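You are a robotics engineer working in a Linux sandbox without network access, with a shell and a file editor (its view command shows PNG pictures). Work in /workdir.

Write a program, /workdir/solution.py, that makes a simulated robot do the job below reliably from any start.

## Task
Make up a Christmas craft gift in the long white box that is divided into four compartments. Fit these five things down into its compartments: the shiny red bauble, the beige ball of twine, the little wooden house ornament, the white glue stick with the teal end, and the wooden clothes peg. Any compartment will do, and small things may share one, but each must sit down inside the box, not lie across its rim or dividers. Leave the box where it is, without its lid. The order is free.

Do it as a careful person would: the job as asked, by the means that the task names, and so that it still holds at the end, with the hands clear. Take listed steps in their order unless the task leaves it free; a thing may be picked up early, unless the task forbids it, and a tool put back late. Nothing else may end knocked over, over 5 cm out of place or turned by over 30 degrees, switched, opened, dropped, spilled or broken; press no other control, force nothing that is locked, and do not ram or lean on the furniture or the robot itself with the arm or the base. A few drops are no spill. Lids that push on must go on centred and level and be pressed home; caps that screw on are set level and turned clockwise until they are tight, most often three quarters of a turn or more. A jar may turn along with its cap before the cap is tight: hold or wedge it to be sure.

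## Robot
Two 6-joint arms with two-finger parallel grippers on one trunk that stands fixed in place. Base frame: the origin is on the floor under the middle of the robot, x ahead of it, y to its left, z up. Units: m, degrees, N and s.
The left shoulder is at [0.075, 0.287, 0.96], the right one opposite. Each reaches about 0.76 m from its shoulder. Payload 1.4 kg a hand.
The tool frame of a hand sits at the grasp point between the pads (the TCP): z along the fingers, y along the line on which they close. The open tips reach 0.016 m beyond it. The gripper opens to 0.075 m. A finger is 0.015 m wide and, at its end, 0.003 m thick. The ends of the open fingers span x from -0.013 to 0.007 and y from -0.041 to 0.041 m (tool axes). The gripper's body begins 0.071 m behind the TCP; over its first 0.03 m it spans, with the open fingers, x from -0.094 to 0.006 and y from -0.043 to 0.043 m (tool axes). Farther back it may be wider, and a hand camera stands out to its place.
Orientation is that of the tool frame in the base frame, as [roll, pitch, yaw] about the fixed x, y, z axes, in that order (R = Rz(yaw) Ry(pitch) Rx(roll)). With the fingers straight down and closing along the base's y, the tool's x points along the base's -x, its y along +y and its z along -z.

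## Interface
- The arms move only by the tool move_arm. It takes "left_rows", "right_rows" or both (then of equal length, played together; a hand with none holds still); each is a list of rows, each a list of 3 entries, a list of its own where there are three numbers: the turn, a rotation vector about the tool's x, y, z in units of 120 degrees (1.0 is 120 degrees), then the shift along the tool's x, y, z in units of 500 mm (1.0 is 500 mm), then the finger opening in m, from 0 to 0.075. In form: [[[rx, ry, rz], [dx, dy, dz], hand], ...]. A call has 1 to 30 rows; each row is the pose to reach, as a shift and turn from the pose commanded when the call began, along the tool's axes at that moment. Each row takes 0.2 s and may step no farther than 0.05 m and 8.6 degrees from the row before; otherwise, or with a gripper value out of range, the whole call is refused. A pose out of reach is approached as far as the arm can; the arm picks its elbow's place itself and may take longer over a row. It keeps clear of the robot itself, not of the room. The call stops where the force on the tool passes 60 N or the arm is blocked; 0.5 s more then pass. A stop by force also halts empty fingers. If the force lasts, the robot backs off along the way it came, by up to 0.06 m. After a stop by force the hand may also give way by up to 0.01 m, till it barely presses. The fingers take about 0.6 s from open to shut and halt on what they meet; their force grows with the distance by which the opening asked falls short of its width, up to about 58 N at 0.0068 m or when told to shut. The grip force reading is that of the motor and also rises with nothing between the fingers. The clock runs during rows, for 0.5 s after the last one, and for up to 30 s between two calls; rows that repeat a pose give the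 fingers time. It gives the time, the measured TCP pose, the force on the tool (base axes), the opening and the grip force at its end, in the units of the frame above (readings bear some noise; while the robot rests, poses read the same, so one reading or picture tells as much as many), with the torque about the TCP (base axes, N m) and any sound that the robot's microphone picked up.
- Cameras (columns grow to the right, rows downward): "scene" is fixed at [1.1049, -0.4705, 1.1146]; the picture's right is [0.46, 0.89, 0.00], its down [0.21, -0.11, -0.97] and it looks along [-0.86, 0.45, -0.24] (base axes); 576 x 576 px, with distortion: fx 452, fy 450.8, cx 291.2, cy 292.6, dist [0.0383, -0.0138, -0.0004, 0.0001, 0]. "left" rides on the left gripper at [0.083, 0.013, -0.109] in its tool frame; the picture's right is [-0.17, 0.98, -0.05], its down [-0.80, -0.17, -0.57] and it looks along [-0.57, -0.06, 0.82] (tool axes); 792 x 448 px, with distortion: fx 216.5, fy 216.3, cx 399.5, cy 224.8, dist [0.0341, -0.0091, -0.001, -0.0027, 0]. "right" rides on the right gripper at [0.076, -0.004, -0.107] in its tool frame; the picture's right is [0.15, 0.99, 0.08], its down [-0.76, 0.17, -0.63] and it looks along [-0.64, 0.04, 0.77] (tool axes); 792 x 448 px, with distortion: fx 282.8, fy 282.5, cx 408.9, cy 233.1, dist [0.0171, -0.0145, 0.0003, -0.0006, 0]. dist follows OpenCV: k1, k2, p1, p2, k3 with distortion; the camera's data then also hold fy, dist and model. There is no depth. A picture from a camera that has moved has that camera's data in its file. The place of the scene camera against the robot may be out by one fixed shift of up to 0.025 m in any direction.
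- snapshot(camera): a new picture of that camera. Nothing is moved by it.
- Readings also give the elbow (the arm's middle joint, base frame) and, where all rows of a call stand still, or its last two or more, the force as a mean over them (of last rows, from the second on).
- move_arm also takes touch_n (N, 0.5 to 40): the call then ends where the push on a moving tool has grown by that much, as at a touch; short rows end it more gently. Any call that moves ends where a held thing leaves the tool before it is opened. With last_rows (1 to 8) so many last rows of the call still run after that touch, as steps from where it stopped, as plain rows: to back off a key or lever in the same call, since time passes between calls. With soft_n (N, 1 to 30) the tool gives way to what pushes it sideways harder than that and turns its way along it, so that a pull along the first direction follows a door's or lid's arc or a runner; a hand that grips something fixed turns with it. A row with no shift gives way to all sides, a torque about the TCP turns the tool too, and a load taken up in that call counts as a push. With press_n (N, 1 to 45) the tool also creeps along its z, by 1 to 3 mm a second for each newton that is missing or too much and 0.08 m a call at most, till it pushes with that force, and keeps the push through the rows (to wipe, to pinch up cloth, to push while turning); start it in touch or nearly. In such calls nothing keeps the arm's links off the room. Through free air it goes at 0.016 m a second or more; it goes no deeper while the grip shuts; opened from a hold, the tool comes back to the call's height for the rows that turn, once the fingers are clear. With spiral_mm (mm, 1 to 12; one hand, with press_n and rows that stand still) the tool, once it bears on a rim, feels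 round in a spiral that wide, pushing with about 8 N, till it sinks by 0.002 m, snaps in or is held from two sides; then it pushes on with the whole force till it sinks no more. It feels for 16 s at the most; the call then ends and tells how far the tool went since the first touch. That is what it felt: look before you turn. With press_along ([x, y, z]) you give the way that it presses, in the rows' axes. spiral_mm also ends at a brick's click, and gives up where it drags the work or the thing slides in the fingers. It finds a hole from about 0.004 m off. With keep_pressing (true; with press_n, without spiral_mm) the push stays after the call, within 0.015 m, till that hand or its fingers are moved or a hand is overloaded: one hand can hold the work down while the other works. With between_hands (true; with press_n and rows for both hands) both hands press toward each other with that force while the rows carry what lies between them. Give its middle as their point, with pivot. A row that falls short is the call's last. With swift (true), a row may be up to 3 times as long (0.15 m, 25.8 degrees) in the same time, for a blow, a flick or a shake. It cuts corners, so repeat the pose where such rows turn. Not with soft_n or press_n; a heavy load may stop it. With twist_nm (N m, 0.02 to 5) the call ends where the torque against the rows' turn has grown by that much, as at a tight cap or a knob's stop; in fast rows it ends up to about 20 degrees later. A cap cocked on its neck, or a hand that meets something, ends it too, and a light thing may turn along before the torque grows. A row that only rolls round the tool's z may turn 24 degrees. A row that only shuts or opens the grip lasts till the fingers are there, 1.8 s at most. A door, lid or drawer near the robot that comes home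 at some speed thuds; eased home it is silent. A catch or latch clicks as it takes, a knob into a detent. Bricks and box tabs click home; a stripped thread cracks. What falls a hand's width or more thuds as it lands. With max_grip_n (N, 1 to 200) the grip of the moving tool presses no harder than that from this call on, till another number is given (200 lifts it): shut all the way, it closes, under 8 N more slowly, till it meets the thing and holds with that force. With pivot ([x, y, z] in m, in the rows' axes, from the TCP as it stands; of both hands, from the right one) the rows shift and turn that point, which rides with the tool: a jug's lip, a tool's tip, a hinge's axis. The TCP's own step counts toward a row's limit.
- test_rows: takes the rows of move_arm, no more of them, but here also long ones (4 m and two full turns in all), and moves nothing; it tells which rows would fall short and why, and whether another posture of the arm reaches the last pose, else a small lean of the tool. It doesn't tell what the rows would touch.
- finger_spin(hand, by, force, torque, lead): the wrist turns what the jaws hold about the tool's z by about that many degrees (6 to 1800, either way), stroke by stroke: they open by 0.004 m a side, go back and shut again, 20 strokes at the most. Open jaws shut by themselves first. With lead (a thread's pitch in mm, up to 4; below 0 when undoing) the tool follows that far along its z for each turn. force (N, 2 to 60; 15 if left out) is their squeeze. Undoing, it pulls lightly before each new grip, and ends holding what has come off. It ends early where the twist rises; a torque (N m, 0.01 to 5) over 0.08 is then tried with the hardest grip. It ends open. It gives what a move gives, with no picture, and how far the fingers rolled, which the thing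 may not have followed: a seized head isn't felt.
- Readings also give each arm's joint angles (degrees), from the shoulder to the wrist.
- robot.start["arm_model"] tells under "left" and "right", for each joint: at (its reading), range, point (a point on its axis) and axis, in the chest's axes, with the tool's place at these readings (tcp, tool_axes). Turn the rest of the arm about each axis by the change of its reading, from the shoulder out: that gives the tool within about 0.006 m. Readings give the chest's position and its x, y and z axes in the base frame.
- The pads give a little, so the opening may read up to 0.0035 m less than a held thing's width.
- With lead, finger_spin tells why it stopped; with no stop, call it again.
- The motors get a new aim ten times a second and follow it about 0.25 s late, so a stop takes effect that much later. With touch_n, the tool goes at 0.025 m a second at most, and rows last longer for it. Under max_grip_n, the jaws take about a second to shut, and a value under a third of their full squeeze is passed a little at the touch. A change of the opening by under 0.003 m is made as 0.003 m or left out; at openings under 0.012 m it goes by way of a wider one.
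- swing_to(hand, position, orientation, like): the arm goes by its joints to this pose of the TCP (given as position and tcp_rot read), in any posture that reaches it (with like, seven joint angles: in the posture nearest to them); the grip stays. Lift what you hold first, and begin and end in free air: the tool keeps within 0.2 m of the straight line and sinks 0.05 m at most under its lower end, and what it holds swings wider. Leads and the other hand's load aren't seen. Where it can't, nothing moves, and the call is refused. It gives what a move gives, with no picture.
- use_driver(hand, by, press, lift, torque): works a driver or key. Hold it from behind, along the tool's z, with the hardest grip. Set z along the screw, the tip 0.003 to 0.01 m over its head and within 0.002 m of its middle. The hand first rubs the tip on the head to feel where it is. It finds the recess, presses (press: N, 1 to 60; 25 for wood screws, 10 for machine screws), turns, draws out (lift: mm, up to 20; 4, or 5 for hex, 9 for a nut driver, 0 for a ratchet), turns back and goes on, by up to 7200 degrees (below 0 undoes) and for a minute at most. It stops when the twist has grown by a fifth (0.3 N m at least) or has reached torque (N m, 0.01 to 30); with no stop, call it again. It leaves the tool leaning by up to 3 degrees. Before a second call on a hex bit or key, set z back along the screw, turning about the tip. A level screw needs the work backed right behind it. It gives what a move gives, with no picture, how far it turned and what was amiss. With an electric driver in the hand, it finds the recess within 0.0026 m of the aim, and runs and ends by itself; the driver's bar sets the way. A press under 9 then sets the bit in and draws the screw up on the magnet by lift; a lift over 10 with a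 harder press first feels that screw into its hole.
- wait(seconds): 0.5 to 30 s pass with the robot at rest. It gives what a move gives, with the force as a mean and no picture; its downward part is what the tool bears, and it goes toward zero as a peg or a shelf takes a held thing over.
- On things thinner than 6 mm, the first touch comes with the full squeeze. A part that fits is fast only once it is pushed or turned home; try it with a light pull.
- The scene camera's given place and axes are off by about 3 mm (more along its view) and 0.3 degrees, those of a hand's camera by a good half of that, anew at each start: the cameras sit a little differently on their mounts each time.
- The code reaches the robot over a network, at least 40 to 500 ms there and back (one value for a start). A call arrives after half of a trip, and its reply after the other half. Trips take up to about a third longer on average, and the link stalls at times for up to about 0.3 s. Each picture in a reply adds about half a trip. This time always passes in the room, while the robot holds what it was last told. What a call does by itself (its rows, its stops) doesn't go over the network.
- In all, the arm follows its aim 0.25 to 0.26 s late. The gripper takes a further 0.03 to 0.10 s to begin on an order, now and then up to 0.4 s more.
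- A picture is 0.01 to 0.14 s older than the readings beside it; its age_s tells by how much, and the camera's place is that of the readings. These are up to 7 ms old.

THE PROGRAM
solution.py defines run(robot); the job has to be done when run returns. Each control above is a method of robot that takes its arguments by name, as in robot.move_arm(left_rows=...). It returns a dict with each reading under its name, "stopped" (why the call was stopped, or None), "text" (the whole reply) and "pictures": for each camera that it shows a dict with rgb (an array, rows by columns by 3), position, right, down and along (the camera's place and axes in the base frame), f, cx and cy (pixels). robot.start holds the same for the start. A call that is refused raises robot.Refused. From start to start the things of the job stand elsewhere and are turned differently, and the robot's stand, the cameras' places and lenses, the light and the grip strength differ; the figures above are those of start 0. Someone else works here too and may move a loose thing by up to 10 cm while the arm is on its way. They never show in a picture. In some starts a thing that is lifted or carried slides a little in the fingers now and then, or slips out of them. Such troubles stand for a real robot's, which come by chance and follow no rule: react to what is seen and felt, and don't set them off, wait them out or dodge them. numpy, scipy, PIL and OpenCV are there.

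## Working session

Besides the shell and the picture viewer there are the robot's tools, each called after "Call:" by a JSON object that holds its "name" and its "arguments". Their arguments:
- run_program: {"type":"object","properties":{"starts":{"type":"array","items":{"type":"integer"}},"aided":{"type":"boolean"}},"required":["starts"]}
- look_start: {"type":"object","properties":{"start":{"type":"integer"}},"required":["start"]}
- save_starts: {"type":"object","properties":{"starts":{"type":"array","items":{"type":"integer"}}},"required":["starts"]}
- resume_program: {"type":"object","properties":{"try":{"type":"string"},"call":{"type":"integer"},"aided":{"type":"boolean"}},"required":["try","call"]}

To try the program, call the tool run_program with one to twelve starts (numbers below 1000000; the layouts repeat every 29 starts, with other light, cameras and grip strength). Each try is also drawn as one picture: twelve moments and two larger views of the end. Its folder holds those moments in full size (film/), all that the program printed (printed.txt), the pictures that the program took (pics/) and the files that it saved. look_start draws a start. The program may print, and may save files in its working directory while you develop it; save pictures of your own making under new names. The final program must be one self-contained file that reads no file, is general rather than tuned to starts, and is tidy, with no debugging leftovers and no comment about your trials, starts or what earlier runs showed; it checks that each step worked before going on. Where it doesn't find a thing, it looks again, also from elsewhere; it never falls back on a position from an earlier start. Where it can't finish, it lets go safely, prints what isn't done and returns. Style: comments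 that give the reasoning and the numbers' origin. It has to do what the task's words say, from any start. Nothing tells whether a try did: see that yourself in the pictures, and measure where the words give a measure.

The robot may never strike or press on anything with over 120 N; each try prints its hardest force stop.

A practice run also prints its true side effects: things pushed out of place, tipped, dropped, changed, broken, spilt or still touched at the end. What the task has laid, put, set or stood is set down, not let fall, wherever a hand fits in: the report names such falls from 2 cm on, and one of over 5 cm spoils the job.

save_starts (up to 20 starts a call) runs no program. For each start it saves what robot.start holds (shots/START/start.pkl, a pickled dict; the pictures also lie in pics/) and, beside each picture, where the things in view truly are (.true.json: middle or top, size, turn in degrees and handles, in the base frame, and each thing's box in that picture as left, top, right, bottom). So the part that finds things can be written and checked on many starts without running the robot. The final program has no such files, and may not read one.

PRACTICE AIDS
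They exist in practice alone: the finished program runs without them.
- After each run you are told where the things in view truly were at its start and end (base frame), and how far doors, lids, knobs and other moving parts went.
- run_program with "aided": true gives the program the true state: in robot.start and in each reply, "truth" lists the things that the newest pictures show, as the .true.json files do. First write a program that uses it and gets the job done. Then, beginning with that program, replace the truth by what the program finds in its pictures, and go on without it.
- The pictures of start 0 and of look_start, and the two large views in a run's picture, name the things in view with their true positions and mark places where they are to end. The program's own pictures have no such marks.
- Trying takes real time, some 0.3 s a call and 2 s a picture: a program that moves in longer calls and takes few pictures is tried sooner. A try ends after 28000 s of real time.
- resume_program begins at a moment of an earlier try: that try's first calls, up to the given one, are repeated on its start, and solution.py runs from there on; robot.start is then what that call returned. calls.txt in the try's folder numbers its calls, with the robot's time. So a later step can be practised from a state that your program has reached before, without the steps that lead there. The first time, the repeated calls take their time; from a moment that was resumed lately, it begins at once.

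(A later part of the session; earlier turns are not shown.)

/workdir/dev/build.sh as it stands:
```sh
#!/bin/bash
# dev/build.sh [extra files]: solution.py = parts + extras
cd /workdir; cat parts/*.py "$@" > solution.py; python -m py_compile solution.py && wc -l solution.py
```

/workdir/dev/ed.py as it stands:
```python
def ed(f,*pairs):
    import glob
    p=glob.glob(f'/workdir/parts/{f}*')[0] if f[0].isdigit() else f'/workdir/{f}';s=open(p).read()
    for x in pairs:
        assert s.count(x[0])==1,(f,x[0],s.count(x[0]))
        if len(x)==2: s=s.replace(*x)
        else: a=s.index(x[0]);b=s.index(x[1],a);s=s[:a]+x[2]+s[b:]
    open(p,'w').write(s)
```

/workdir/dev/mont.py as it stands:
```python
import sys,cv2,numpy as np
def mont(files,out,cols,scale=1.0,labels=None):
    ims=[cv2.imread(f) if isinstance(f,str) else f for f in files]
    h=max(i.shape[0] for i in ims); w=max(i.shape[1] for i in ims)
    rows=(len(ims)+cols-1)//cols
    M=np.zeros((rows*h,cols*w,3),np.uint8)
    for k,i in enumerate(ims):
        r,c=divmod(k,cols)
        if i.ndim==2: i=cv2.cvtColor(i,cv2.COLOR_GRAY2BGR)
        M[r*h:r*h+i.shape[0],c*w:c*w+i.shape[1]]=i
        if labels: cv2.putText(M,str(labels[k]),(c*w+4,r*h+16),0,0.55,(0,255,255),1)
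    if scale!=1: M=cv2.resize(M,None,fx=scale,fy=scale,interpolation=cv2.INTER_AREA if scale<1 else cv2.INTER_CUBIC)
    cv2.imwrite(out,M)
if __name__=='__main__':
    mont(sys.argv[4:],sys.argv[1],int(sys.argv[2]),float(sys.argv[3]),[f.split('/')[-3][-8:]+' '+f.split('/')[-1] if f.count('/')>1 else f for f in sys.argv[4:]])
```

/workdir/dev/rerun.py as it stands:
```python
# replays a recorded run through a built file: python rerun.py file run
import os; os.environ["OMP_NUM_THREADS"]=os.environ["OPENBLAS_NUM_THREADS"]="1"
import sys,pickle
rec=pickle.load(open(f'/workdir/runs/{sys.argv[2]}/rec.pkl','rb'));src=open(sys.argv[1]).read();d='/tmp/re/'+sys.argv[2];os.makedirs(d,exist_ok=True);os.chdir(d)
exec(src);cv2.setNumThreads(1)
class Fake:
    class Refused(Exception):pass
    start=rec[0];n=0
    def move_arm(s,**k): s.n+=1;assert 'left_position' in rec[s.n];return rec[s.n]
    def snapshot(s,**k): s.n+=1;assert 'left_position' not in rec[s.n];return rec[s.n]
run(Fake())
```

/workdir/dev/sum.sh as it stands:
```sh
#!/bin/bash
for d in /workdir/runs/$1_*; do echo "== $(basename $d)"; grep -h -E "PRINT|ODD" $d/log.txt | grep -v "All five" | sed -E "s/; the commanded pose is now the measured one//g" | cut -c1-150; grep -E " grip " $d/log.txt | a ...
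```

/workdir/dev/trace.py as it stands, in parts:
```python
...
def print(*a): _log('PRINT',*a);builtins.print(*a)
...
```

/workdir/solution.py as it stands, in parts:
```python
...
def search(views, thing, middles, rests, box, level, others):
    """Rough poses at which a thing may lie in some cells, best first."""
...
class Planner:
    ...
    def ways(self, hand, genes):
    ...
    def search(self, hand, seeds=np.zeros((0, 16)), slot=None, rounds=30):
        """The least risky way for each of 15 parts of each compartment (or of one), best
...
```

```bash
cd /workdir/dev; python - <<'E'
from ed import ed
ed('80',
('self.seeds, self.tries = {}, Counter()','self.seeds, self.tries, self.setbacks = {}, Counter(), Counter()'),
('''                ways.append(planner.search(hand, self.seeds.get((thing, hand), np.zeros((0, 16)))))
                self.seeds[thing, hand] = ways[-1].genes
''','''                found = planner.search(hand, self.seeds.get((thing, hand), np.zeros((0, 16))))
                self.seeds[thing, hand] = found.genes
                # Where one hand keeps failing, the other may see or grip better.
                ways.append(found._replace(risk=found.risk + self.setbacks[thing, hand] ** 2 / 2))
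'''),
('''            print(f"The {thing.name}: {setback}.")
''','''            print(f"The {thing.name}: {setback}.")
            self.setbacks[thing, arm.hand] += 1
'''))
E
cd ..; dev/build.sh dev/trace.py; awk 'length>100' parts/*.py; timeout 300 python dev/rerun.py /workdir/solution.py 027_start124 2>&1 | tail -3; grep -v "   mv" /tmp/re/027_start124/log.txt | cut -c1-170 | head -40
```

```text
2035 solution.py
                                       ^^^^^^^^^^^^^^^^^^^^^^^^^^^^^^^
AssertionError

[1 2s] MEM 233
[2 2s]   pic 2 left tilt  1 cant   0 lean   0
[3 4s] MEM 294
[4 4s]   pic 4 left tilt 10 cant  -6 lean   8
[6 7s]   pic 6 left tilt 18 cant   1 lean  18
[8 10s]   pic 8 left tilt  8 cant  -4 lean   6
[8 10s] MEM 364
[8 10s]   box in pic 6 True 0.50 seen 0.61 [498.6  45.1 775.7] -14.2
[8 10s]   box in pic 4 True 0.50 seen 0.22 [496.7  45.5 775.9] -14.4
[8 10s]   box in pic 2 True 0.46 seen 0.58 [497.8  46.2 774.3] -14.2
[8 10s]  find_box True 7s
[11 42s]   pic 11 right tilt  1 cant   0 lean   0
[13 44s]   pic 13 right tilt 10 cant   6 lean   8
[15 47s]   pic 15 right tilt 18 cant  -1 lean  18
[17 50s]   pic 17 right tilt  6 cant   3 lean   4
[17 50s]   box in pic 17 True 0.46 seen 0.87 [507.7  52.4 774.4] -13.3
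[17 50s]   box in pic 15 True 0.42 seen 0.44 [507.2  51.7 774.5] -13.3
[17 50s]   box in pic 13 None 0.42 seen 0.08 [507.2  51.7 774.5] -13.3
[17 50s]   box in pic 11 True 0.42 seen 0.89 [507.3  51.5 774.6] -13.2
[17 50s] MEM 501
[17 50s]  find red bauble [8, 6, 4, 2, 17, 15, 13, 11] () -> 1.05 [ -45.2 -254.7   27. ] rpy[  3. -10. -77.]  14s
[17 50s]  find glue stick [8, 6, 4, 2, 17, 15, 13, 11] () -> 1.24 [ 105.7 -270.    12.9] rpy[ 0.  0. 10.]  4s
[17 50s]  find ball of twine [8, 6, 4, 2, 17, 15, 13, 11] () -> 1.17 [-186.4  199.9   28.2] rpy[-0.  0. 14.]  2s
[17 50s]  find wooden house [8, 6, 4, 2, 17, 15, 13, 11] () -> 0.84 [ 88.5 200.1  26.8] rpy[   0.    0. -115.]  15s
[17 50s]  find clothes peg [8, 6, 4, 2, 17, 15, 13, 11] () -> 0.65 [-156.2 -147.6    4. ] rpy[  0.   0. 119.]  9s
[18 70s] MEM 568
[19 70s]   pic 19 right tilt  6 cant   3 lean   5
[19 70s]   box in pic 19 True 0.44 seen 0.48 [507.5  51.6 773.7] -13.2
[19 70s]  find clothes peg [19] (0.042, 0.75) -> 0.00 [-156.4 -147.8    4. ] rpy[  0.   0. 119.]  0s
[19 70s]  find clothes peg [19] (0.126, 0.75) -> 0.06 [-156.4 -147.8    4. ] rpy[  0.   0. 119.]  1s
[20 83s] PRINT Traceback (most recent call last):
  File "<string>", line 2032, in run
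  File "<string>", line 1946, in run
  File "<string>", line 1926, in do
  File "<string>", line 1768, in survey
  File "<string>", line 1751, in make_out
  File "<string>", line 1730, in look_for
  File "<string>", line 1696, in watch
  File "<string>", line 1982, in g
  File "<string>", line 1602, in watch
```

Call:
{"name": "run_program", "arguments": {"starts": [130,131,132,133,134,153]}}

```text
start 130: the program ran to its end; ended at 403 s after 231 calls; force stops 0; side effects: none; picture: runs/028_start130/film.png
truly, at the start (base frame, m): boxed bauble middle [0.433, -0.224, 0.783], turned -94.0 degrees; divided bauble box middle [0.537, -0.064, 0.784], turned -177.0 degrees; ball of twine middle [0.509, 0.354, 0.781], turned -133.0 degrees; wooden house ornament middle [0.605, 0.18, 0.797], turned 113.0 degrees; glue stick middle [0.557, -0.247, 0.763], turned -79.0 degrees; clothes peg middle [0.357, -0.228, 0.756], turned -97.0 degrees
truly, at the end (base frame, m): boxed bauble middle [0.636, -0.052, 0.783], turned 0.0 degrees; divided bauble box middle [0.54, -0.065, 0.784], turned -177.0 degrees; ball of twine middle [0.44, -0.077, 0.785], turned -28.0 degrees; wooden house ornament middle [0.491, -0.068, 0.801], turned 119.0 degrees; glue stick middle [0.581, -0.063, 0.768], turned -177.0 degrees; clothes peg middle [0.514, -0.08, 0.76], turned -88.0 degrees
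truly, parts that move: left table drawer slides from 0 (shut) to 320 (open) mm: 0 at the start, 0 to 0 on the way, 0 at the end; right table drawer slides from 0 (shut) to 320 (open) mm: 0 at the start, 0 to 0 on the way, 0 at the end; green fold-out ornament cover turns from 0 (shut) to 355 (open) degrees: -0 at the start, -0 to -0 on the way, -0 at the end; brown fold-out ornament cover turns from 0 (shut) to 355 (open) degrees: 354.7 at the start, 354.7 to 354.7 on the way, 354.7 at the end
All five things sit in the box's compartments.

start 131: the program ran to its end; ended at 430 s after 220 calls; force stops 0; side effects: none; picture: runs/028_start131/film.png
truly, at the start (base frame, m): boxed bauble middle [0.513, -0.241, 0.788], turned -86.0 degrees; divided bauble box middle [0.576, -0.06, 0.79], turned 16.0 degrees; ball of twine middle [0.441, 0.353, 0.787], turned -163.0 degrees; wooden house ornament middle [0.594, 0.226, 0.803], turned 26.0 degrees; glue stick middle [0.646, -0.242, 0.769], turned -95.0 degrees; clothes peg middle [0.445, -0.233, 0.762], turned -86.0 degrees
truly, at the end (base frame, m): boxed bauble middle [0.606, -0.044, 0.793], turned -131.0 degrees; divided bauble box middle [0.58, -0.058, 0.79], turned 17.0 degrees; ball of twine middle [0.554, -0.092, 0.791], turned 140.0 degrees; wooden house ornament middle [0.542, -0.045, 0.807], turned 75.0 degrees; glue stick middle [0.488, -0.086, 0.773], turned -163.0 degrees; clothes peg middle [0.475, -0.106, 0.766], turned 108.0 degrees
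truly, parts that move: left table drawer slides from 0 (shut) to 320 (open) mm: 0 at the start, 0 to 0 on the way, 0 at the end; right table drawer slides from 0 (shut) to 320 (open) mm: 0 at the start, 0 to 0 on the way, 0 at the end; green fold-out ornament cover turns from 0 (shut) to 355 (open) degrees: -0 at the start, -0 to -0 on the way, -0 at the end
All five things sit in the box's compartments.

start 132: the program ran to its end; ended at 346 s after 214 calls; force stops 0; side effects: none; picture: runs/028_start132/film.png
truly, at the start (base frame, m): boxed bauble middle [0.413, -0.22, 0.783], turned -95.0 degrees; divided bauble box middle [0.439, 0.058, 0.784], turned 92.0 degrees; ball of twine middle [0.504, 0.243, 0.781], turned 137.0 degrees; wooden house ornament middle [0.615, 0.093, 0.797], turned 158.0 degrees; glue stick middle [0.542, -0.242, 0.763], turned -84.0 degrees; clothes peg middle [0.354, -0.145, 0.756], turned -79.0 degrees
truly, at the end (base frame, m): boxed bauble middle [0.431, 0.094, 0.775], turned -111.0 degrees; divided bauble box middle [0.436, 0.058, 0.784], turned 92.0 degrees; ball of twine middle [0.431, 0.158, 0.785], turned 3.0 degrees; wooden house ornament middle [0.466, -0.03, 0.801], turned -152.0 degrees; glue stick middle [0.44, 0.033, 0.768], turned -88.0 degrees; clothes peg middle [0.429, -0.061, 0.76], turned 178.0 degrees
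truly, parts that move: left table drawer slides from 0 (shut) to 320 (open) mm: 0 at the start, 0 to 0 on the way, 0 at the end; right table drawer slides from 0 (shut) to 320 (open) mm: 0 at the start, 0 to 0 on the way, 0 at the end; green fold-out ornament cover turns from 0 (shut) to 355 (open) degrees: -0 at the start, -0 to -0 on the way, -0 at the end
All five things sit in the box's compartments.

start 133: the program ran to its end; ended at 422 s after 222 calls; force stops 0; side effects: none; picture: runs/028_start133/film.png
truly, at the start (base frame, m): boxed bauble middle [0.47, -0.275, 0.795], turned -89.0 degrees; divided bauble box middle [0.607, -0.046, 0.796], turned 128.0 degrees; ball of twine middle [0.451, 0.174, 0.793], turned -170.0 degrees; wooden house ornament middle [0.635, 0.148, 0.81], turned 91.0 degrees; glue stick middle [0.604, -0.305, 0.775], turned -96.0 degrees; clothes peg middle [0.414, -0.122, 0.769], turned -32.0 degrees
truly, at the end (base frame, m): boxed bauble middle [0.628, -0.072, 0.794], turned -59.0 degrees; divided bauble box middle [0.607, -0.046, 0.796], turned 129.0 degrees; ball of twine middle [0.55, 0.036, 0.797], turned 149.0 degrees; wooden house ornament middle [0.6, -0.025, 0.814], turned 72.0 degrees; glue stick middle [0.669, -0.135, 0.78], turned 140.0 degrees; clothes peg middle [0.566, -0.021, 0.773], turned 47.0 degrees
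truly, parts that move: left table drawer slides from 0 (shut) to 320 (open) mm: 0 at the start, 0 to 0 on the way, 0 at the end; right table drawer slides from 0 (shut) to 320 (open) mm: 0 at the start, 0 to 0 on the way, 0 at the end; green fold-out ornament cover turns from 0 (shut) to 355 (open) degrees: -0 at the start, -0 to -0 on the way, -0 at the end; brown fold-out ornament cover turns from 0 (shut) to 355 (open) degrees: 354.6 at the start, 354.6 to 354.6 on the way, 354.6 at the end
All five things sit in the box's compartments.

start 134: the program ran to its end; ended at 419 s after 223 calls; force stops 0; side effects: none; picture: runs/028_start134/film.png
truly, at the start (base frame, m): boxed bauble middle [0.446, -0.286, 0.796], turned -91.0 degrees; divided bauble box middle [0.58, -0.048, 0.797], turned 43.0 degrees; ball of twine middle [0.457, 0.242, 0.794], turned -176.0 degrees; wooden house ornament middle [0.58, 0.168, 0.811], turned -118.0 degrees; glue stick middle [0.58, -0.301, 0.777], turned -108.0 degrees; clothes peg middle [0.39, -0.11, 0.769], turned 149.0 degrees
truly, at the end (base frame, m): boxed bauble middle [0.511, -0.112, 0.792], turned -174.0 degrees; divided bauble box middle [0.584, -0.045, 0.797], turned 41.0 degrees; ball of twine middle [0.6, -0.014, 0.798], turned 177.0 degrees; wooden house ornament middle [0.653, 0.04, 0.815], turned 169.0 degrees; glue stick middle [0.559, -0.067, 0.781], turned -149.0 degrees; clothes peg middle [0.576, -0.048, 0.773], turned 131.0 degrees
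truly, parts that move: left table drawer slides from 0 (shut) to 320 (open) mm: 0 at the start, 0 to 0 on the way, 0 at the end; right table drawer slides from 0 (shut) to 320 (open) mm: 0 at the start, 0 to 0 on the way, 0 at the end; green fold-out ornament cover turns from 0 (shut) to 355 (open) degrees: -0 at the start, -0 to -0 on the way, -0 at the end; brown fold-out ornament cover turns from 0 (shut) to 355 (open) degrees: 354.7 at the start, 354.7 to 354.7 on the way, 354.7 at the end
All five things sit in the box's compartments.

start 153: the program ran to its end; ended at 538 s after 254 calls; force stops 0; side effects: none; picture: runs/028_start153/film.png
truly, at the start (base frame, m): boxed bauble middle [0.415, -0.211, 0.799], turned -90.0 degrees; divided bauble box middle [0.517, 0.05, 0.801], turned 167.0 degrees; ball of twine middle [0.383, 0.287, 0.798], turned -53.0 degrees; wooden house ornament middle [0.649, 0.223, 0.814], turned -99.0 degrees; glue stick middle [0.559, -0.239, 0.78], turned -94.0 degrees; clothes peg middle [0.332, -0.06, 0.773], turned 106.0 degrees
truly, at the end (base frame, m): boxed bauble middle [0.426, 0.074, 0.798], turned 172.0 degrees; divided bauble box middle [0.523, 0.049, 0.801], turned 168.0 degrees; ball of twine middle [0.557, 0.042, 0.802], turned -21.0 degrees; wooden house ornament middle [0.637, 0.033, 0.818], turned -79.0 degrees; glue stick middle [0.483, 0.058, 0.784], turned -26.0 degrees; clothes peg middle [0.518, 0.064, 0.777], turned 78.0 degrees
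truly, parts that move: left table drawer slides from 0 (shut) to 320 (open) mm: 0 at the start, 0 to 0 on the way, 0 at the end; green fold-out ornament cover turns from 0 (shut) to 355 (open) degrees: -0 at the start, -0 to -0 on the way, -0 at the end; right table drawer slides from 0 (shut) to 320 (open) mm: 0 at the start, 0 to 0 on the way, 0 at the end; brown fold-out ornament cover turns from 0 (shut) to 355 (open) degrees: 354.7 at the start, 354.7 to 354.7 on the way, 354.7 at the end
All five things sit in the box's compartments.
```

```bash
cd /workdir; dev/sum.sh 028; grep -c "False" runs/028_*/log.txt; for d in runs/028_*; do ls $d/pics/*.png | tail -1; done > /tmp/l.txt; python dev/mont.py /tmp/m.png 2 0.9 $(cat /tmp/l.txt)
```

```text
== 028_start130
0.0/11.9/15.8 19.9/19.9/0.1 16.6/17.1/0.2 0.0/24.1/17.0 32.1/32.2/0.0 28.9/29.4/0.1 0.0/53.9/17.7 65.2/56.7/0.1 53.4/53.9/0.2 65.2/61.2/0.1 57.9/58.1/0.1 0.0/60.9/35.2 72.2/71.7/0.1 0.0/47.6/17.1 58.9/58.4/0.0 
224:peg:0.51 226:peg:0.04 228:bauble:0.57 228:twine:0.17 
== 028_start131
0.0/10.7/26.8 18.7/18.6/0.1 15.3/15.7/0.0 0.0/24.1/16.0 32.1/32.2/0.1 28.9/29.0/0.0 0.0/53.9/16.8 65.2/59.2/0.0 55.9/56.3/0.3 65.2/65.3/0.1 0.0/60.6/32.9 71.9/71.6/0.4 0.0/22.3/17.2 33.3/33.1/0.1 
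51:peg:0.60 51:peg:0.60 96:peg:0.42 219:peg:0.61 
== 028_start132
0.0/11.2/23.1 19.2/19.4/0.1 16.1/16.2/0.1 0.0/24.1/16.9 32.1/32.0/0.0 28.7/28.8/0.1 0.0/54.0/16.8 65.3/64.8/0.0 0.0/61.2/33.1 72.5/72.0/0.0 0.0/22.3/16.6 30.3/30.2/0.0 26.9/27.4/0.0 
209:peg:0.41 211:stick:0.43 
== 028_start133
0.0/11.7/18.0 19.7/19.5/0.0 16.2/16.5/0.1 0.0/24.0/16.7 32.0/27.3/0.0 24.0/23.7/12.6 32.0/30.6/0.0 27.3/27.6/0.1 0.0/54.0/16.9 65.3/64.5/0.1 61.2/61.5/0.0 0.0/60.9/34.3 72.2/72.0/0.0 0.0/47.7/16.1 59.0/58.5/0.0 
17:house:0.56 219:peg:0.00 
== 028_start134
0.0/11.5/17.1 19.5/19.5/0.1 16.2/16.7/0.0 0.0/24.2/16.0 32.2/32.2/0.0 28.9/29.1/0.2 0.0/53.9/16.4 65.2/65.1/0.1 0.0/60.8/31.3 72.1/71.6/0.0 0.0/22.3/16.4 30.3/30.4/0.0 27.1/27.3/0.1 
92:peg:0.37 169:house:0.56 169:house:0.51 218:peg:0.00 220:peg:0.00 220:bauble:0.21 
== 028_start153
0.0/12.5/16.8 20.5/20.4/0.0 17.1/17.5/0.0 0.0/24.1/16.2 32.1/32.1/0.1 28.8/29.1/0.0 0.0/53.9/16.6 65.2/65.0/0.0 0.0/61.0/32.2 72.3/72.0/0.0 0.0/47.7/16.2 59.0/58.8/0.1 
17:house:0.58 111:bauble:0.59 208:house:0.55 247:peg:0.14 249:peg:0.44 249:bauble:0.60 
runs/028_start130/log.txt:0
runs/028_start131/log.txt:0
runs/028_start132/log.txt:0
runs/028_start133/log.txt:0
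runs/028_start134/log.txt:0
runs/028_start153/log.txt:0
```

View /tmp/m.png

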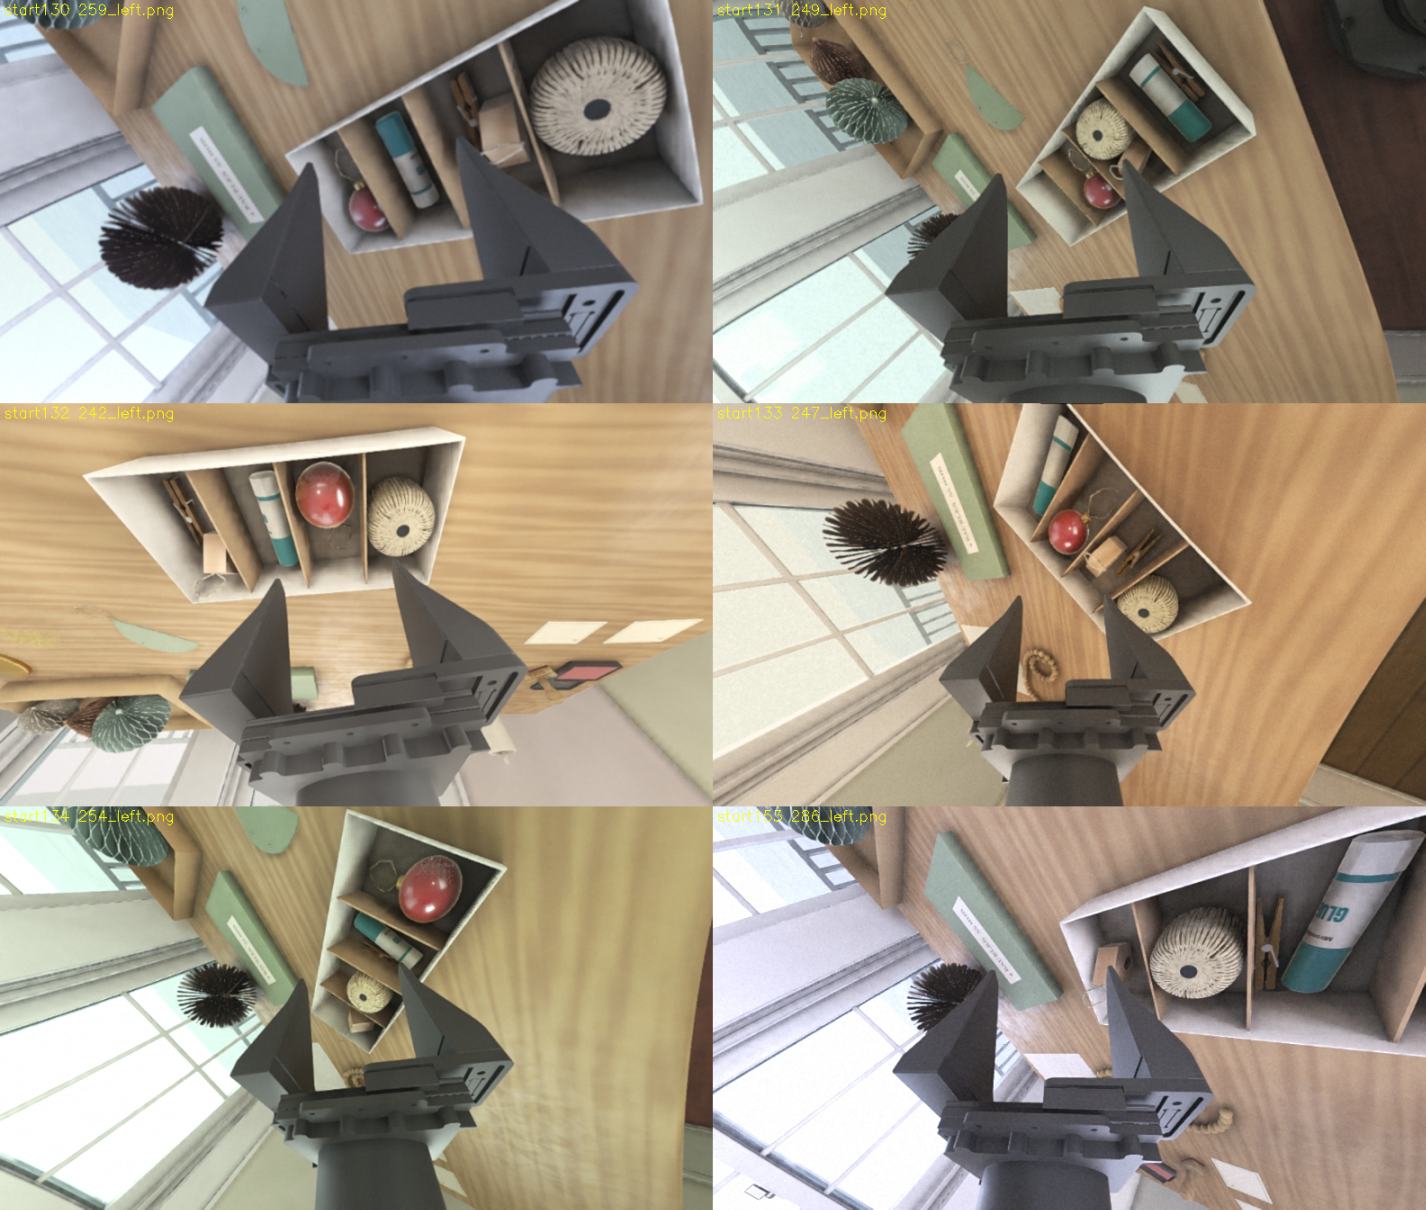

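```bash
cd /workdir; dev/build.sh; grep -n -i -E "open\(|pickle|imwrite|truth|debug|TODO|trial|\bstart [0-9]|earlier" solution.py; python -m pyflakes solution.py 2>&1 | head; awk 'length>100' solution.py; sed -n 14,405p solution.py
```

```text
1955 solution.py
python3.13: No module named pyflakes
"""
from collections import Counter, namedtuple
from contextlib import suppress
from copy import copy

import cv2
import numpy as np
from scipy.spatial import ConvexHull
from scipy.spatial.transform import Rotation

# ------------------------------------------------------------------ geometry

MM = 0.001
DEG = np.pi / 180
UP = np.array([0.0, 0.0, 1.0])
RANDOM = np.random.default_rng(0)


def turn(vector):
    """Rotation matrix (or a stack of them) of a rotation vector in radians."""
    return Rotation.from_rotvec(vector).as_matrix()


def turn_vector(matrix):
    return Rotation.from_matrix(matrix).as_rotvec()


def about(axis, angle):
    """Rotation about coordinate axis 0, 1 or 2; the angle may be an array."""
    angle = np.asarray(angle, float)
    i, j = (axis + 1) % 3, (axis + 2) % 3
    matrix = np.zeros(angle.shape + (3, 3))
    matrix[..., axis, axis] = 1
    matrix[..., i, i] = matrix[..., j, j] = np.cos(angle)
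    matrix[..., j, i] = np.sin(angle)
    matrix[..., i, j] = -np.sin(angle)
    return matrix


def pose(rotation=np.eye(3), place=(0, 0, 0)):
    """A 4 x 4 pose, or a stack of them."""
    rotation, place = np.asarray(rotation, float), np.asarray(place, float)
    matrix = np.zeros(np.broadcast_shapes(rotation.shape[:-2], place.shape[:-1]) + (4, 4))
    matrix[..., :3, :3], matrix[..., :3, 3], matrix[..., 3, 3] = rotation, place, 1
    return matrix


def inverse(matrix):
    back = np.swapaxes(matrix[..., :3, :3], -1, -2)
    return pose(back, -(back @ matrix[..., :3, 3:])[..., 0])


def apply(matrix, points):
    """Points (n, 3) moved by a pose, or by each pose of a stack."""
    return points @ np.swapaxes(matrix[..., :3, :3], -1, -2) + matrix[..., None, :3, 3]


def shifted(matrix, shift):
    return pose(matrix[..., :3, :3], matrix[..., :3, 3] + shift)


def twist(six):
    """The pose of a shift (first three numbers) and a rotation vector."""
    return pose(turn(six[..., 3:]), six[..., :3])


def untwist(matrix):
    return np.concatenate([matrix[..., :3, 3], turn_vector(matrix[..., :3, :3])], -1)


def norm(vectors):
    return np.linalg.norm(vectors, axis=-1)


def unit(vectors):
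    return vectors / np.maximum(norm(vectors), 1e-9)[..., None]


def wrap(angle):
    return (angle + np.pi) % (2 * np.pi) - np.pi


# ---------------------------------------------------------------- kinematics
# Lengths and ranges are those of robot.start["arm_model"]. The six joints are
# kept in radians, in the right arm's sense, with the fifth at 0 when straight.

SIDE = {"left": 1, "right": -1}
SHOULDER_OUT, UPPER_ARM, FOREARM, WRIST_LINK = 0.02, 0.2639, 0.2523, 0.0738
ELBOW_STRAIGHT = 13.83 * DEG
WRIST_TO_TCP = np.array([0.044, 0.0, 0.1667])
# Each joint's axis, and the way from it to the next one.
LINKS = [(2, (SHOULDER_OUT, 0, 0)), (1, UPPER_ARM * UP),
         (1, about(1, -ELBOW_STRAIGHT) @ UP * FOREARM), (1, WRIST_LINK * UP),
         (0, (0, 0, 0)), (2, WRIST_TO_TCP)]
JOINT_LOW = np.array([-148, -88, 14, -88, -88, -118]) * DEG
JOINT_HIGH = np.array([148, 118, 175, 88, 88, 118]) * DEG


def arm_base(hand):
    return np.array([0.06, 0.3 * SIDE[hand], 0.96])


def read_pose(reply, hand):
    angles = np.array(reply[hand + "_tcp_rot"]) * DEG
    return pose(Rotation.from_euler("xyz", angles).as_matrix(), reply[hand + "_position"])


def forward(hand, joints, flaws=np.zeros((7, 6))):
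    """Tool pose of joint angles (..., 6). `flaws` are twists of the base and of each link."""
    base, *links = np.moveaxis(twist(flaws.reshape(-1, 6)).reshape(*flaws.shape[:-1], 4, 4), -3, 0)
    tool = shifted(base, arm_base(hand))
    for (axis, length), flaw, angle in zip(LINKS, links, np.moveaxis(joints, -1, 0)):
        tool = tool @ pose(about(axis, angle)) @ (flaw @ pose(place=length))
    return tool


def backward(hand, tool):
    """Elbow-up joint angles of tool poses (..., 4, 4). Beyond reach the elbow
    comes out straight, which joint_room reports as no room."""
    rotation = tool[..., :3, :3]
    wrist = tool[..., :3, 3] - rotation @ WRIST_TO_TCP - arm_base(hand)
    heading = np.arctan2(wrist[..., 1], wrist[..., 0])
    rest = about(2, -heading) @ rotation
    pitch = np.arctan2(rest[..., 0, 2], rest[..., 2, 2]) % (2 * np.pi)
    side = -np.arcsin(np.clip(rest[..., 1, 2], -1, 1))
    roll = np.arctan2(rest[..., 1, 0], rest[..., 1, 1])
    out = norm(wrist[..., :2]) - SHOULDER_OUT - WRIST_LINK * np.sin(pitch)
    up = wrist[..., 2] - WRIST_LINK * np.cos(pitch)
    cosine = (out ** 2 + up ** 2 - UPPER_ARM ** 2 - FOREARM ** 2) / (2 * UPPER_ARM * FOREARM)
    bend = np.arccos(np.clip(cosine, -1, 1))
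    shoulder = np.arctan2(out, up) - np.arctan2(FOREARM * np.sin(bend),
                                                UPPER_ARM + FOREARM * np.cos(bend))
    elbow = bend + ELBOW_STRAIGHT
    return np.stack([heading, shoulder, elbow, pitch - shoulder - elbow, side, roll], -1)


def burden(joints):
    """How hard the arm's weight bears on joints 2 to 5; the links get lighter outward."""
    slopes = np.cumsum(joints[..., 1:4], -1) - [0, ELBOW_STRAIGHT, 0]
    return np.concatenate([np.sin(slopes) @ [[1, 0, 0], [0.6, 0.6, 0], [0.15, 0.15, 1]],
                           0.5 * np.sin(joints[..., 4:5]) * np.cos(slopes[..., 2:])], -1)


def joint_room(joints):
    """The angle by which the most cramped joint is short of its end."""
    return np.minimum(joints - JOINT_LOW, JOINT_HIGH - joints).min(-1)


# -------------------------------------------------------------------- shapes

class Solid:
    """A convex part: its corners, its faces' planes and points along its edges.

    An edge shows where it is the part's outline. With `creases`, a sharp edge
    also shows between two visible faces.
    """

    def __init__(self, corners, spacing=5 * MM, creases=False, drawn=True):
        hull = ConvexHull(corners)
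        self.corners = hull.points[hull.vertices]
        self.planes = np.unique(hull.equations.round(6) + 0.0, axis=0)
        rows = [np.zeros((0, 13))]
        for face, neighbours in enumerate(hull.neighbors if drawn else ()):
            for k, other in enumerate(neighbours):
                one, two = hull.equations[[face, other], :3]
                if other > face and one @ two < 0.9999:
                    a, b = hull.points[np.delete(hull.simplices[face], k)]
                    count = max(1, round(norm(b - a) / spacing))
                    step = (b - a) / count
                    sharp = creases and one @ two < np.cos(35 * DEG)
                    rows += [np.r_[a + (i + 0.5) * step, step, one, two, sharp]
                             for i in range(count)]
        self.edges = np.vstack(rows)

    def distance(self, points):
        """Signed distance to the nearest face's plane; never more than the true one."""
        return (points @ self.planes[:, :3].T + self.planes[:, 3]).max(-1)

    def hides(self, points, eye):
        """Which points lie behind this part, seen from `eye`."""
        start = points @ self.planes[:, :3].T + self.planes[:, 3] + 0.2 * MM
        rate = (eye - points) @ self.planes[:, :3].T
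        crossing = -start / np.where(rate == 0, 1e-12, rate)
        enter = np.where(rate < 0, crossing, 0).max(-1)
        leave = np.where(rate >= 0, crossing, 1).min(-1)
        return np.maximum(enter, 0) < leave


class Shape:
    """A thing as a union of convex parts, in its own frame."""

    def __init__(self, *parts):
        self.parts = parts
        self.corners = np.vstack([part.corners for part in parts])
        self.edges = np.vstack([part.edges for part in parts])
        self.owner = np.concatenate([[k] * len(part.edges) for k, part in enumerate(parts)])

    def distance(self, points):
        return np.min([part.distance(points) for part in self.parts], 0)

    def hides(self, points, eye):
        return np.any([part.hides(points, eye) for part in self.parts], 0)

    def outline(self, eyes):
        """The edge points seen from each of `eyes`: eye's index, edge point's index."""
        points, one, two = self.edges[:, :3], self.edges[:, 6:9], self.edges[:, 9:12]
        first = eyes @ one.T > (points * one).sum(-1)
        second = eyes @ two.T > (points * two).sum(-1)
        which, edge = np.nonzero((first != second) | (first & (self.edges[:, 12] > 0)))
        for k, part in enumerate(self.parts):
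            hidden = self.owner[edge] != k
            hidden[hidden] = part.hides(points[edge[hidden]], eyes[which[hidden]])
            which, edge = which[~hidden], edge[~hidden]
        return which, edge


def block(x, y, z, **options):
    """A cuboid from its ranges in mm."""
    return Solid(np.array([(a, b, c) for a in x for b in y for c in z]) * MM, **options)


def turned(profile, sides=24, axis=2, **options):
    """A body of revolution from (radius, height) pairs in mm."""
    angles = np.arange(sides) * 2 * np.pi / sides
    corners = [(r * np.cos(a), r * np.sin(a), h) for r, h in profile for a in angles]
    return Solid(np.roll(corners, axis + 1, 1) * MM, **options)


def prism(outline, span, axis=2, **options):
    """A flat part: an outline in mm, drawn out along an axis."""
    corners = [np.insert(np.array(corner, float), axis, end) for corner in outline for end in span]
    return Solid(np.array(corners) * MM, **options)


def ring(a, b, count):
    angles = np.arange(count) * 2 * np.pi / count
    return np.c_[a * np.cos(angles), b * np.sin(angles)]


class Thing:
    """What is known of a thing beforehand (mm, degrees). It is gripped at its frame's origin.

    body, trim: convex parts; the body is gripped and searched for, the trim sticks out of it.
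    bulk, loop: balls (x, y, z, radius) that fill the room which body and trim need.
    rests:      the ways it can lie, as (axis, angle, headings worth telling apart).
    colours:    for each colour, points that show it.
    outline:    the score that its outline gets in a good picture.
    flats:      the directions across which the pads can hold it; none if any will do.
    bite:       how far the fingertips should reach past its origin, at the least.
    slide:      how far from its origin the grip may be, along x and (pads across y) up z.
    sway:       by how much it may be turned about its x, y and z when it is set down.
    force:      of the grip, in N; 20 is ample for things of under 100 g.
    """

    def __init__(self, name, body, bulk, rests, colours, outline, sway,
                 trim=(), loop=(), flats=(), bite=8, slide=(0, 0, 0), force=20):
        self.name, self.outline, self.force = name, outline, force
        self.body, self.shape = Shape(*body), Shape(*body, *trim)
        self.bulk, self.loop = np.array(bulk) * MM, np.reshape(loop, (-1, 4)) * MM
        self.balls = np.vstack([self.bulk, self.loop])
        self.colours = {colour: np.array(points) * MM for colour, points in colours.items()}
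        self.flats = np.reshape([flats, np.negative(flats)], (-1, 3))
        self.bite, self.slide, self.sway = bite * MM, np.array(slide) * MM, np.array(sway) * DEG
        self.rests = []
        for axis, angle, headings in rests:
            rest = pose(about(axis, angle * DEG))
            rest[2, 3] = -apply(rest, self.body.corners)[:, 2].min()
            self.rests.append(pose(about(2, np.arange(headings) * 2 * np.pi / headings)) @ rest)


# All sizes were measured off calibrated pictures of the things.
GABLE = np.array([(19.5, -28), (28.8, 1.4), (-1, 30.7), (-19.6, 6), (-19.5, -28)])
HOUSE_LOOP = np.array([(0, 30), (9, 37), (13.5, 44), (12, 52), (7, 60), (0, 65)])
BAUBLE_LOOP = np.array([(34, 0), (40, 8), (47, 14.5), (57, 13.5), (66, 8), (74, 0)])
TWINE_HALF = np.array([(32.5, 0), (31.9, 15), (30, 24.5), (25.2, 30.2)])
PEG_HALF = np.array([(-36, 6.6), (-36, 5.2), (-5, 0.6), (36, 0.6), (36, 5.5)])
CORE = np.vstack([np.eye(3), -np.eye(3)])

BAUBLE = Thing(
    "red bauble",
    # Its rim mirrors the table, so it looks 3 % smaller than its 55 mm.
    body=[turned(26.9 * ring(1, 1, 48)[np.arange(-11, 12, 2)], spacing=9 * MM)],
    trim=[turned([(5.7, 26), (5.7, 32)], sides=10, axis=0, spacing=2 * MM),
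          prism([*BAUBLE_LOOP, *BAUBLE_LOOP * (1, -1)], (-0.1, 0.1), spacing=3 * MM)],
    bulk=[(0, 0, 0, 27.5)],
    loop=[(28, 0, 0, 6.5)] + [(x, s * y, 0, 1.5) for x, y in BAUBLE_LOOP[1:] for s in (1, -1)],
    rests=[(1, 0, 1)], colours={"red": 18 * CORE}, outline=0.45, sway=(70, 45, 45), bite=10)
TWINE = Thing(
    "ball of twine",
    body=[turned([*TWINE_HALF, *TWINE_HALF * (1, -1)], sides=20),
          turned([(5.7, 30.3), (5.7, 30.4)], sides=12)],
    bulk=[(x, y, z, 12) for x, y in ring(18.5, 18.5, 12) for z in (-17.5, 17.5)],
    force=35,  # it only just fits, and a brush with a divider must not turn it in the pads
    rests=[(1, 0, 1), (1, 90, 24)], colours={"wound": 18 * CORE}, outline=0.35,
    sway=(15, 15, 15), flats=[(x, y, 0) for x, y in ring(1, 1, 120)[:60]])
HOUSE = Thing(
    "wooden house",
    body=[prism(GABLE, (-11.5, 11.5), axis=1, creases=True),
          prism(ring(6, 9.5, 12) + (0.3, -13), (-12.2, -12), axis=1)],
    trim=[prism([*HOUSE_LOOP, *HOUSE_LOOP * (-1, 1)], (-2.1, -1.9), axis=0, spacing=3 * MM)],
    bulk=([(x, y, z, 5) for x, z in 0.87 * GABLE for y in (-7, 7)]
          + [(x, 0, z, 12) for x, z in ((-8, -16), (9, -16), (-8, 3), (15, 0), (0, 14))]),
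    loop=[(-2, s * y, z, 1.5) for y, z in HOUSE_LOOP[1:] for s in (1, -1)],
    rests=[(0, 0, 36), (0, 90, 36), (0, -90, 36), (1, -90, 36), (1, 72.5, 36)],
    colours={"wood": CORE * (12, 5, 8) + (2, 0, 7)}, outline=0.36,
    sway=(8, 10, 8), flats=[(0, 1, 0), (1, 0, 0)], slide=(10, 0, 15))
GLUE = Thing(
    "glue stick",
    body=[turned([(12.4, -47.5), (12.4, 47.5)], sides=16, axis=0)],
    bulk=[(x, 0, 0, 12.5) for x in np.linspace(-38, 38, 7)],
    rests=[(1, 0, 60)],
    colours={"teal": [(x, 0, 0) for x in (33, 37, 40, 43)],
             "white": [(x, 0, 0) for x in (-20, -14, -8, -2)]}, outline=0.45,
    sway=(60, 20, 20), flats=[(0, y, z) for y, z in ring(1, 1, 120)[:60]], slide=(15, 0, 0))
PEG = Thing(
    "clothes peg",
    body=[prism(PEG_HALF * (1, side), (-4, 4)) for side in (1, -1)],
    bulk=[(x, 0, 1, 6) for x in np.linspace(-33, 33, 9)],
    rests=[(0, 0, 72), (0, 90, 72)],
    colours={"wood": [(x, y, 2) for x in (-12, 20, 28) for y in (-3.5, 3.5)],
             "spring": [(-2, 0, 4)], "slit": [(x, 0, 4) for x in (-20, -14, 10, 12)]},
    outline=0.18, sway=(45, 25, 25), flats=[(0, 1, 0), (0, 0, 1)], bite=2, slide=(12, 0, 0))
THINGS = PEG, GLUE, BAUBLE, TWINE, HOUSE  # the lowest first: they are least in the fingers' way

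# The box's frame: the origin under its middle, on the table, x along its length.
BOX_X, BOX_Y, BOX_TOP, WALL, FLOOR = 135, 64.7, 65.5, 1.6, 4
DIVIDER_PITCH, DIVIDER_TOP, DIVIDER = 67, 57, 2.2
BOX = Shape(
    *[block((-BOX_X, BOX_X), (s * BOX_Y, s * (BOX_Y - WALL)), (0, BOX_TOP), spacing=8 * MM)
      for s in (1, -1)],
    *[block((s * BOX_X, s * (BOX_X - WALL)), (-BOX_Y, BOX_Y), (0, BOX_TOP), spacing=8 * MM)
      for s in (1, -1)],
    *[block((x - DIVIDER / 2, x + DIVIDER / 2), (WALL - BOX_Y, BOX_Y - WALL),
            (WALL, DIVIDER_TOP), spacing=8 * MM) for x in (-DIVIDER_PITCH, 0, DIVIDER_PITCH)],
    block((-BOX_X, BOX_X), (-BOX_Y, BOX_Y), (0, WALL), drawn=False))

WIDEST = 75 * MM
# A finger is a wedge. Its sections in mm: (tool z, back x, front x, thickness).
FINGER = [(16, -8, 6.2, 1.6), (-12, -30, 6.7, 5.5), (-40, -52, 5.7, 17.8), (-54, -96, 5.7, 23)]


def finger_section(section, gap, side):
    z, back, front, thickness = section
    return np.array([(x, side * (gap / MM / 2 + 0.5 + y), z)
                     for x in (back, front) for y in (0, thickness)]) * MM


def gripper_shape(gap):
    """The gripper as its own camera sees it; only the fingers' lower parts have edges."""
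    parts = [block((-90, 6), (-gap / MM / 2 - 25, gap / MM / 2 + 25), (-75, -61), drawn=False),
             block((-90, 0), (-50, 50), (-140, -70), drawn=False)]
    for side in (1, -1):
        sections = [finger_section(s, gap, side) for s in FINGER + [(-66, -96, 5.7, 23)]]
        for k, (low, high) in enumerate(zip(sections, sections[1:])):
            part = Solid(np.vstack([low, high]), 2 * MM, drawn=k < 2)
            edges = part.edges
            part.edges = edges[((edges[:, 5] != 0) | (edges[:, 2] > 0)) & (edges[:, 0] > -40 * MM)]
            parts.append(part)
    return Shape(*parts)


def gripper_balls():
    """The shut gripper's balls, and by how much of the gap each moves along y."""
    rows = []
    levels, backs, fronts, thicks = np.array(FINGER[::-1]).T
    for z in np.linspace(15, -54, 12):
        back, front = np.interp(z, levels, backs), np.interp(z, levels, fronts)
        # Its hollow outer side meets a wall as if it were straight.
        thick = np.interp(z, levels[[0, -1]], thicks[[0, -1]])
        spots = [(back, 1), (front, 1)] + [(x, thick) for x in np.linspace(back, front, 4)]
        rows += [(x, side * y, z, 1, side / 2) for x, y in spots for side in (1, -1)]
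    rows += [(x, side * 12, -68, 16, side / 2) for x in (-82, -44, -6) for side in (1, -1)]
    rows += [(x, y, -86, 24, 0) for x in (-76, -12) for y in (-25, 25)]  # the body
    rows += [(-44, 0, z, 42, 0) for z in (-115, -145, -175)]  # motor and wrist
    rows += [(90, 0, -124, 17, 0), (55, 0, -124, 15, 0), (20, 0, -120, 15, 0)]  # the camera
    rows = np.array(rows, np.float32)
    return rows[:, :4] * MM, rows[:, 4:] * np.float32([0, 1, 0, 0])


GRIPPER, GRIPPER_PARTING = gripper_balls()


def balls_at(where, balls):
    balls = np.float32(np.broadcast_to(balls, where.shape[:-2] + balls.shape[-2:]))
    return np.concatenate([apply(np.float32(where), balls[..., :3]), balls[..., 3:]], -1)


def gripper_at(tool, gap):
    gap = np.float32(np.minimum(gap, WIDEST))
    return balls_at(tool, GRIPPER + gap[..., None, None] * GRIPPER_PARTING)
```

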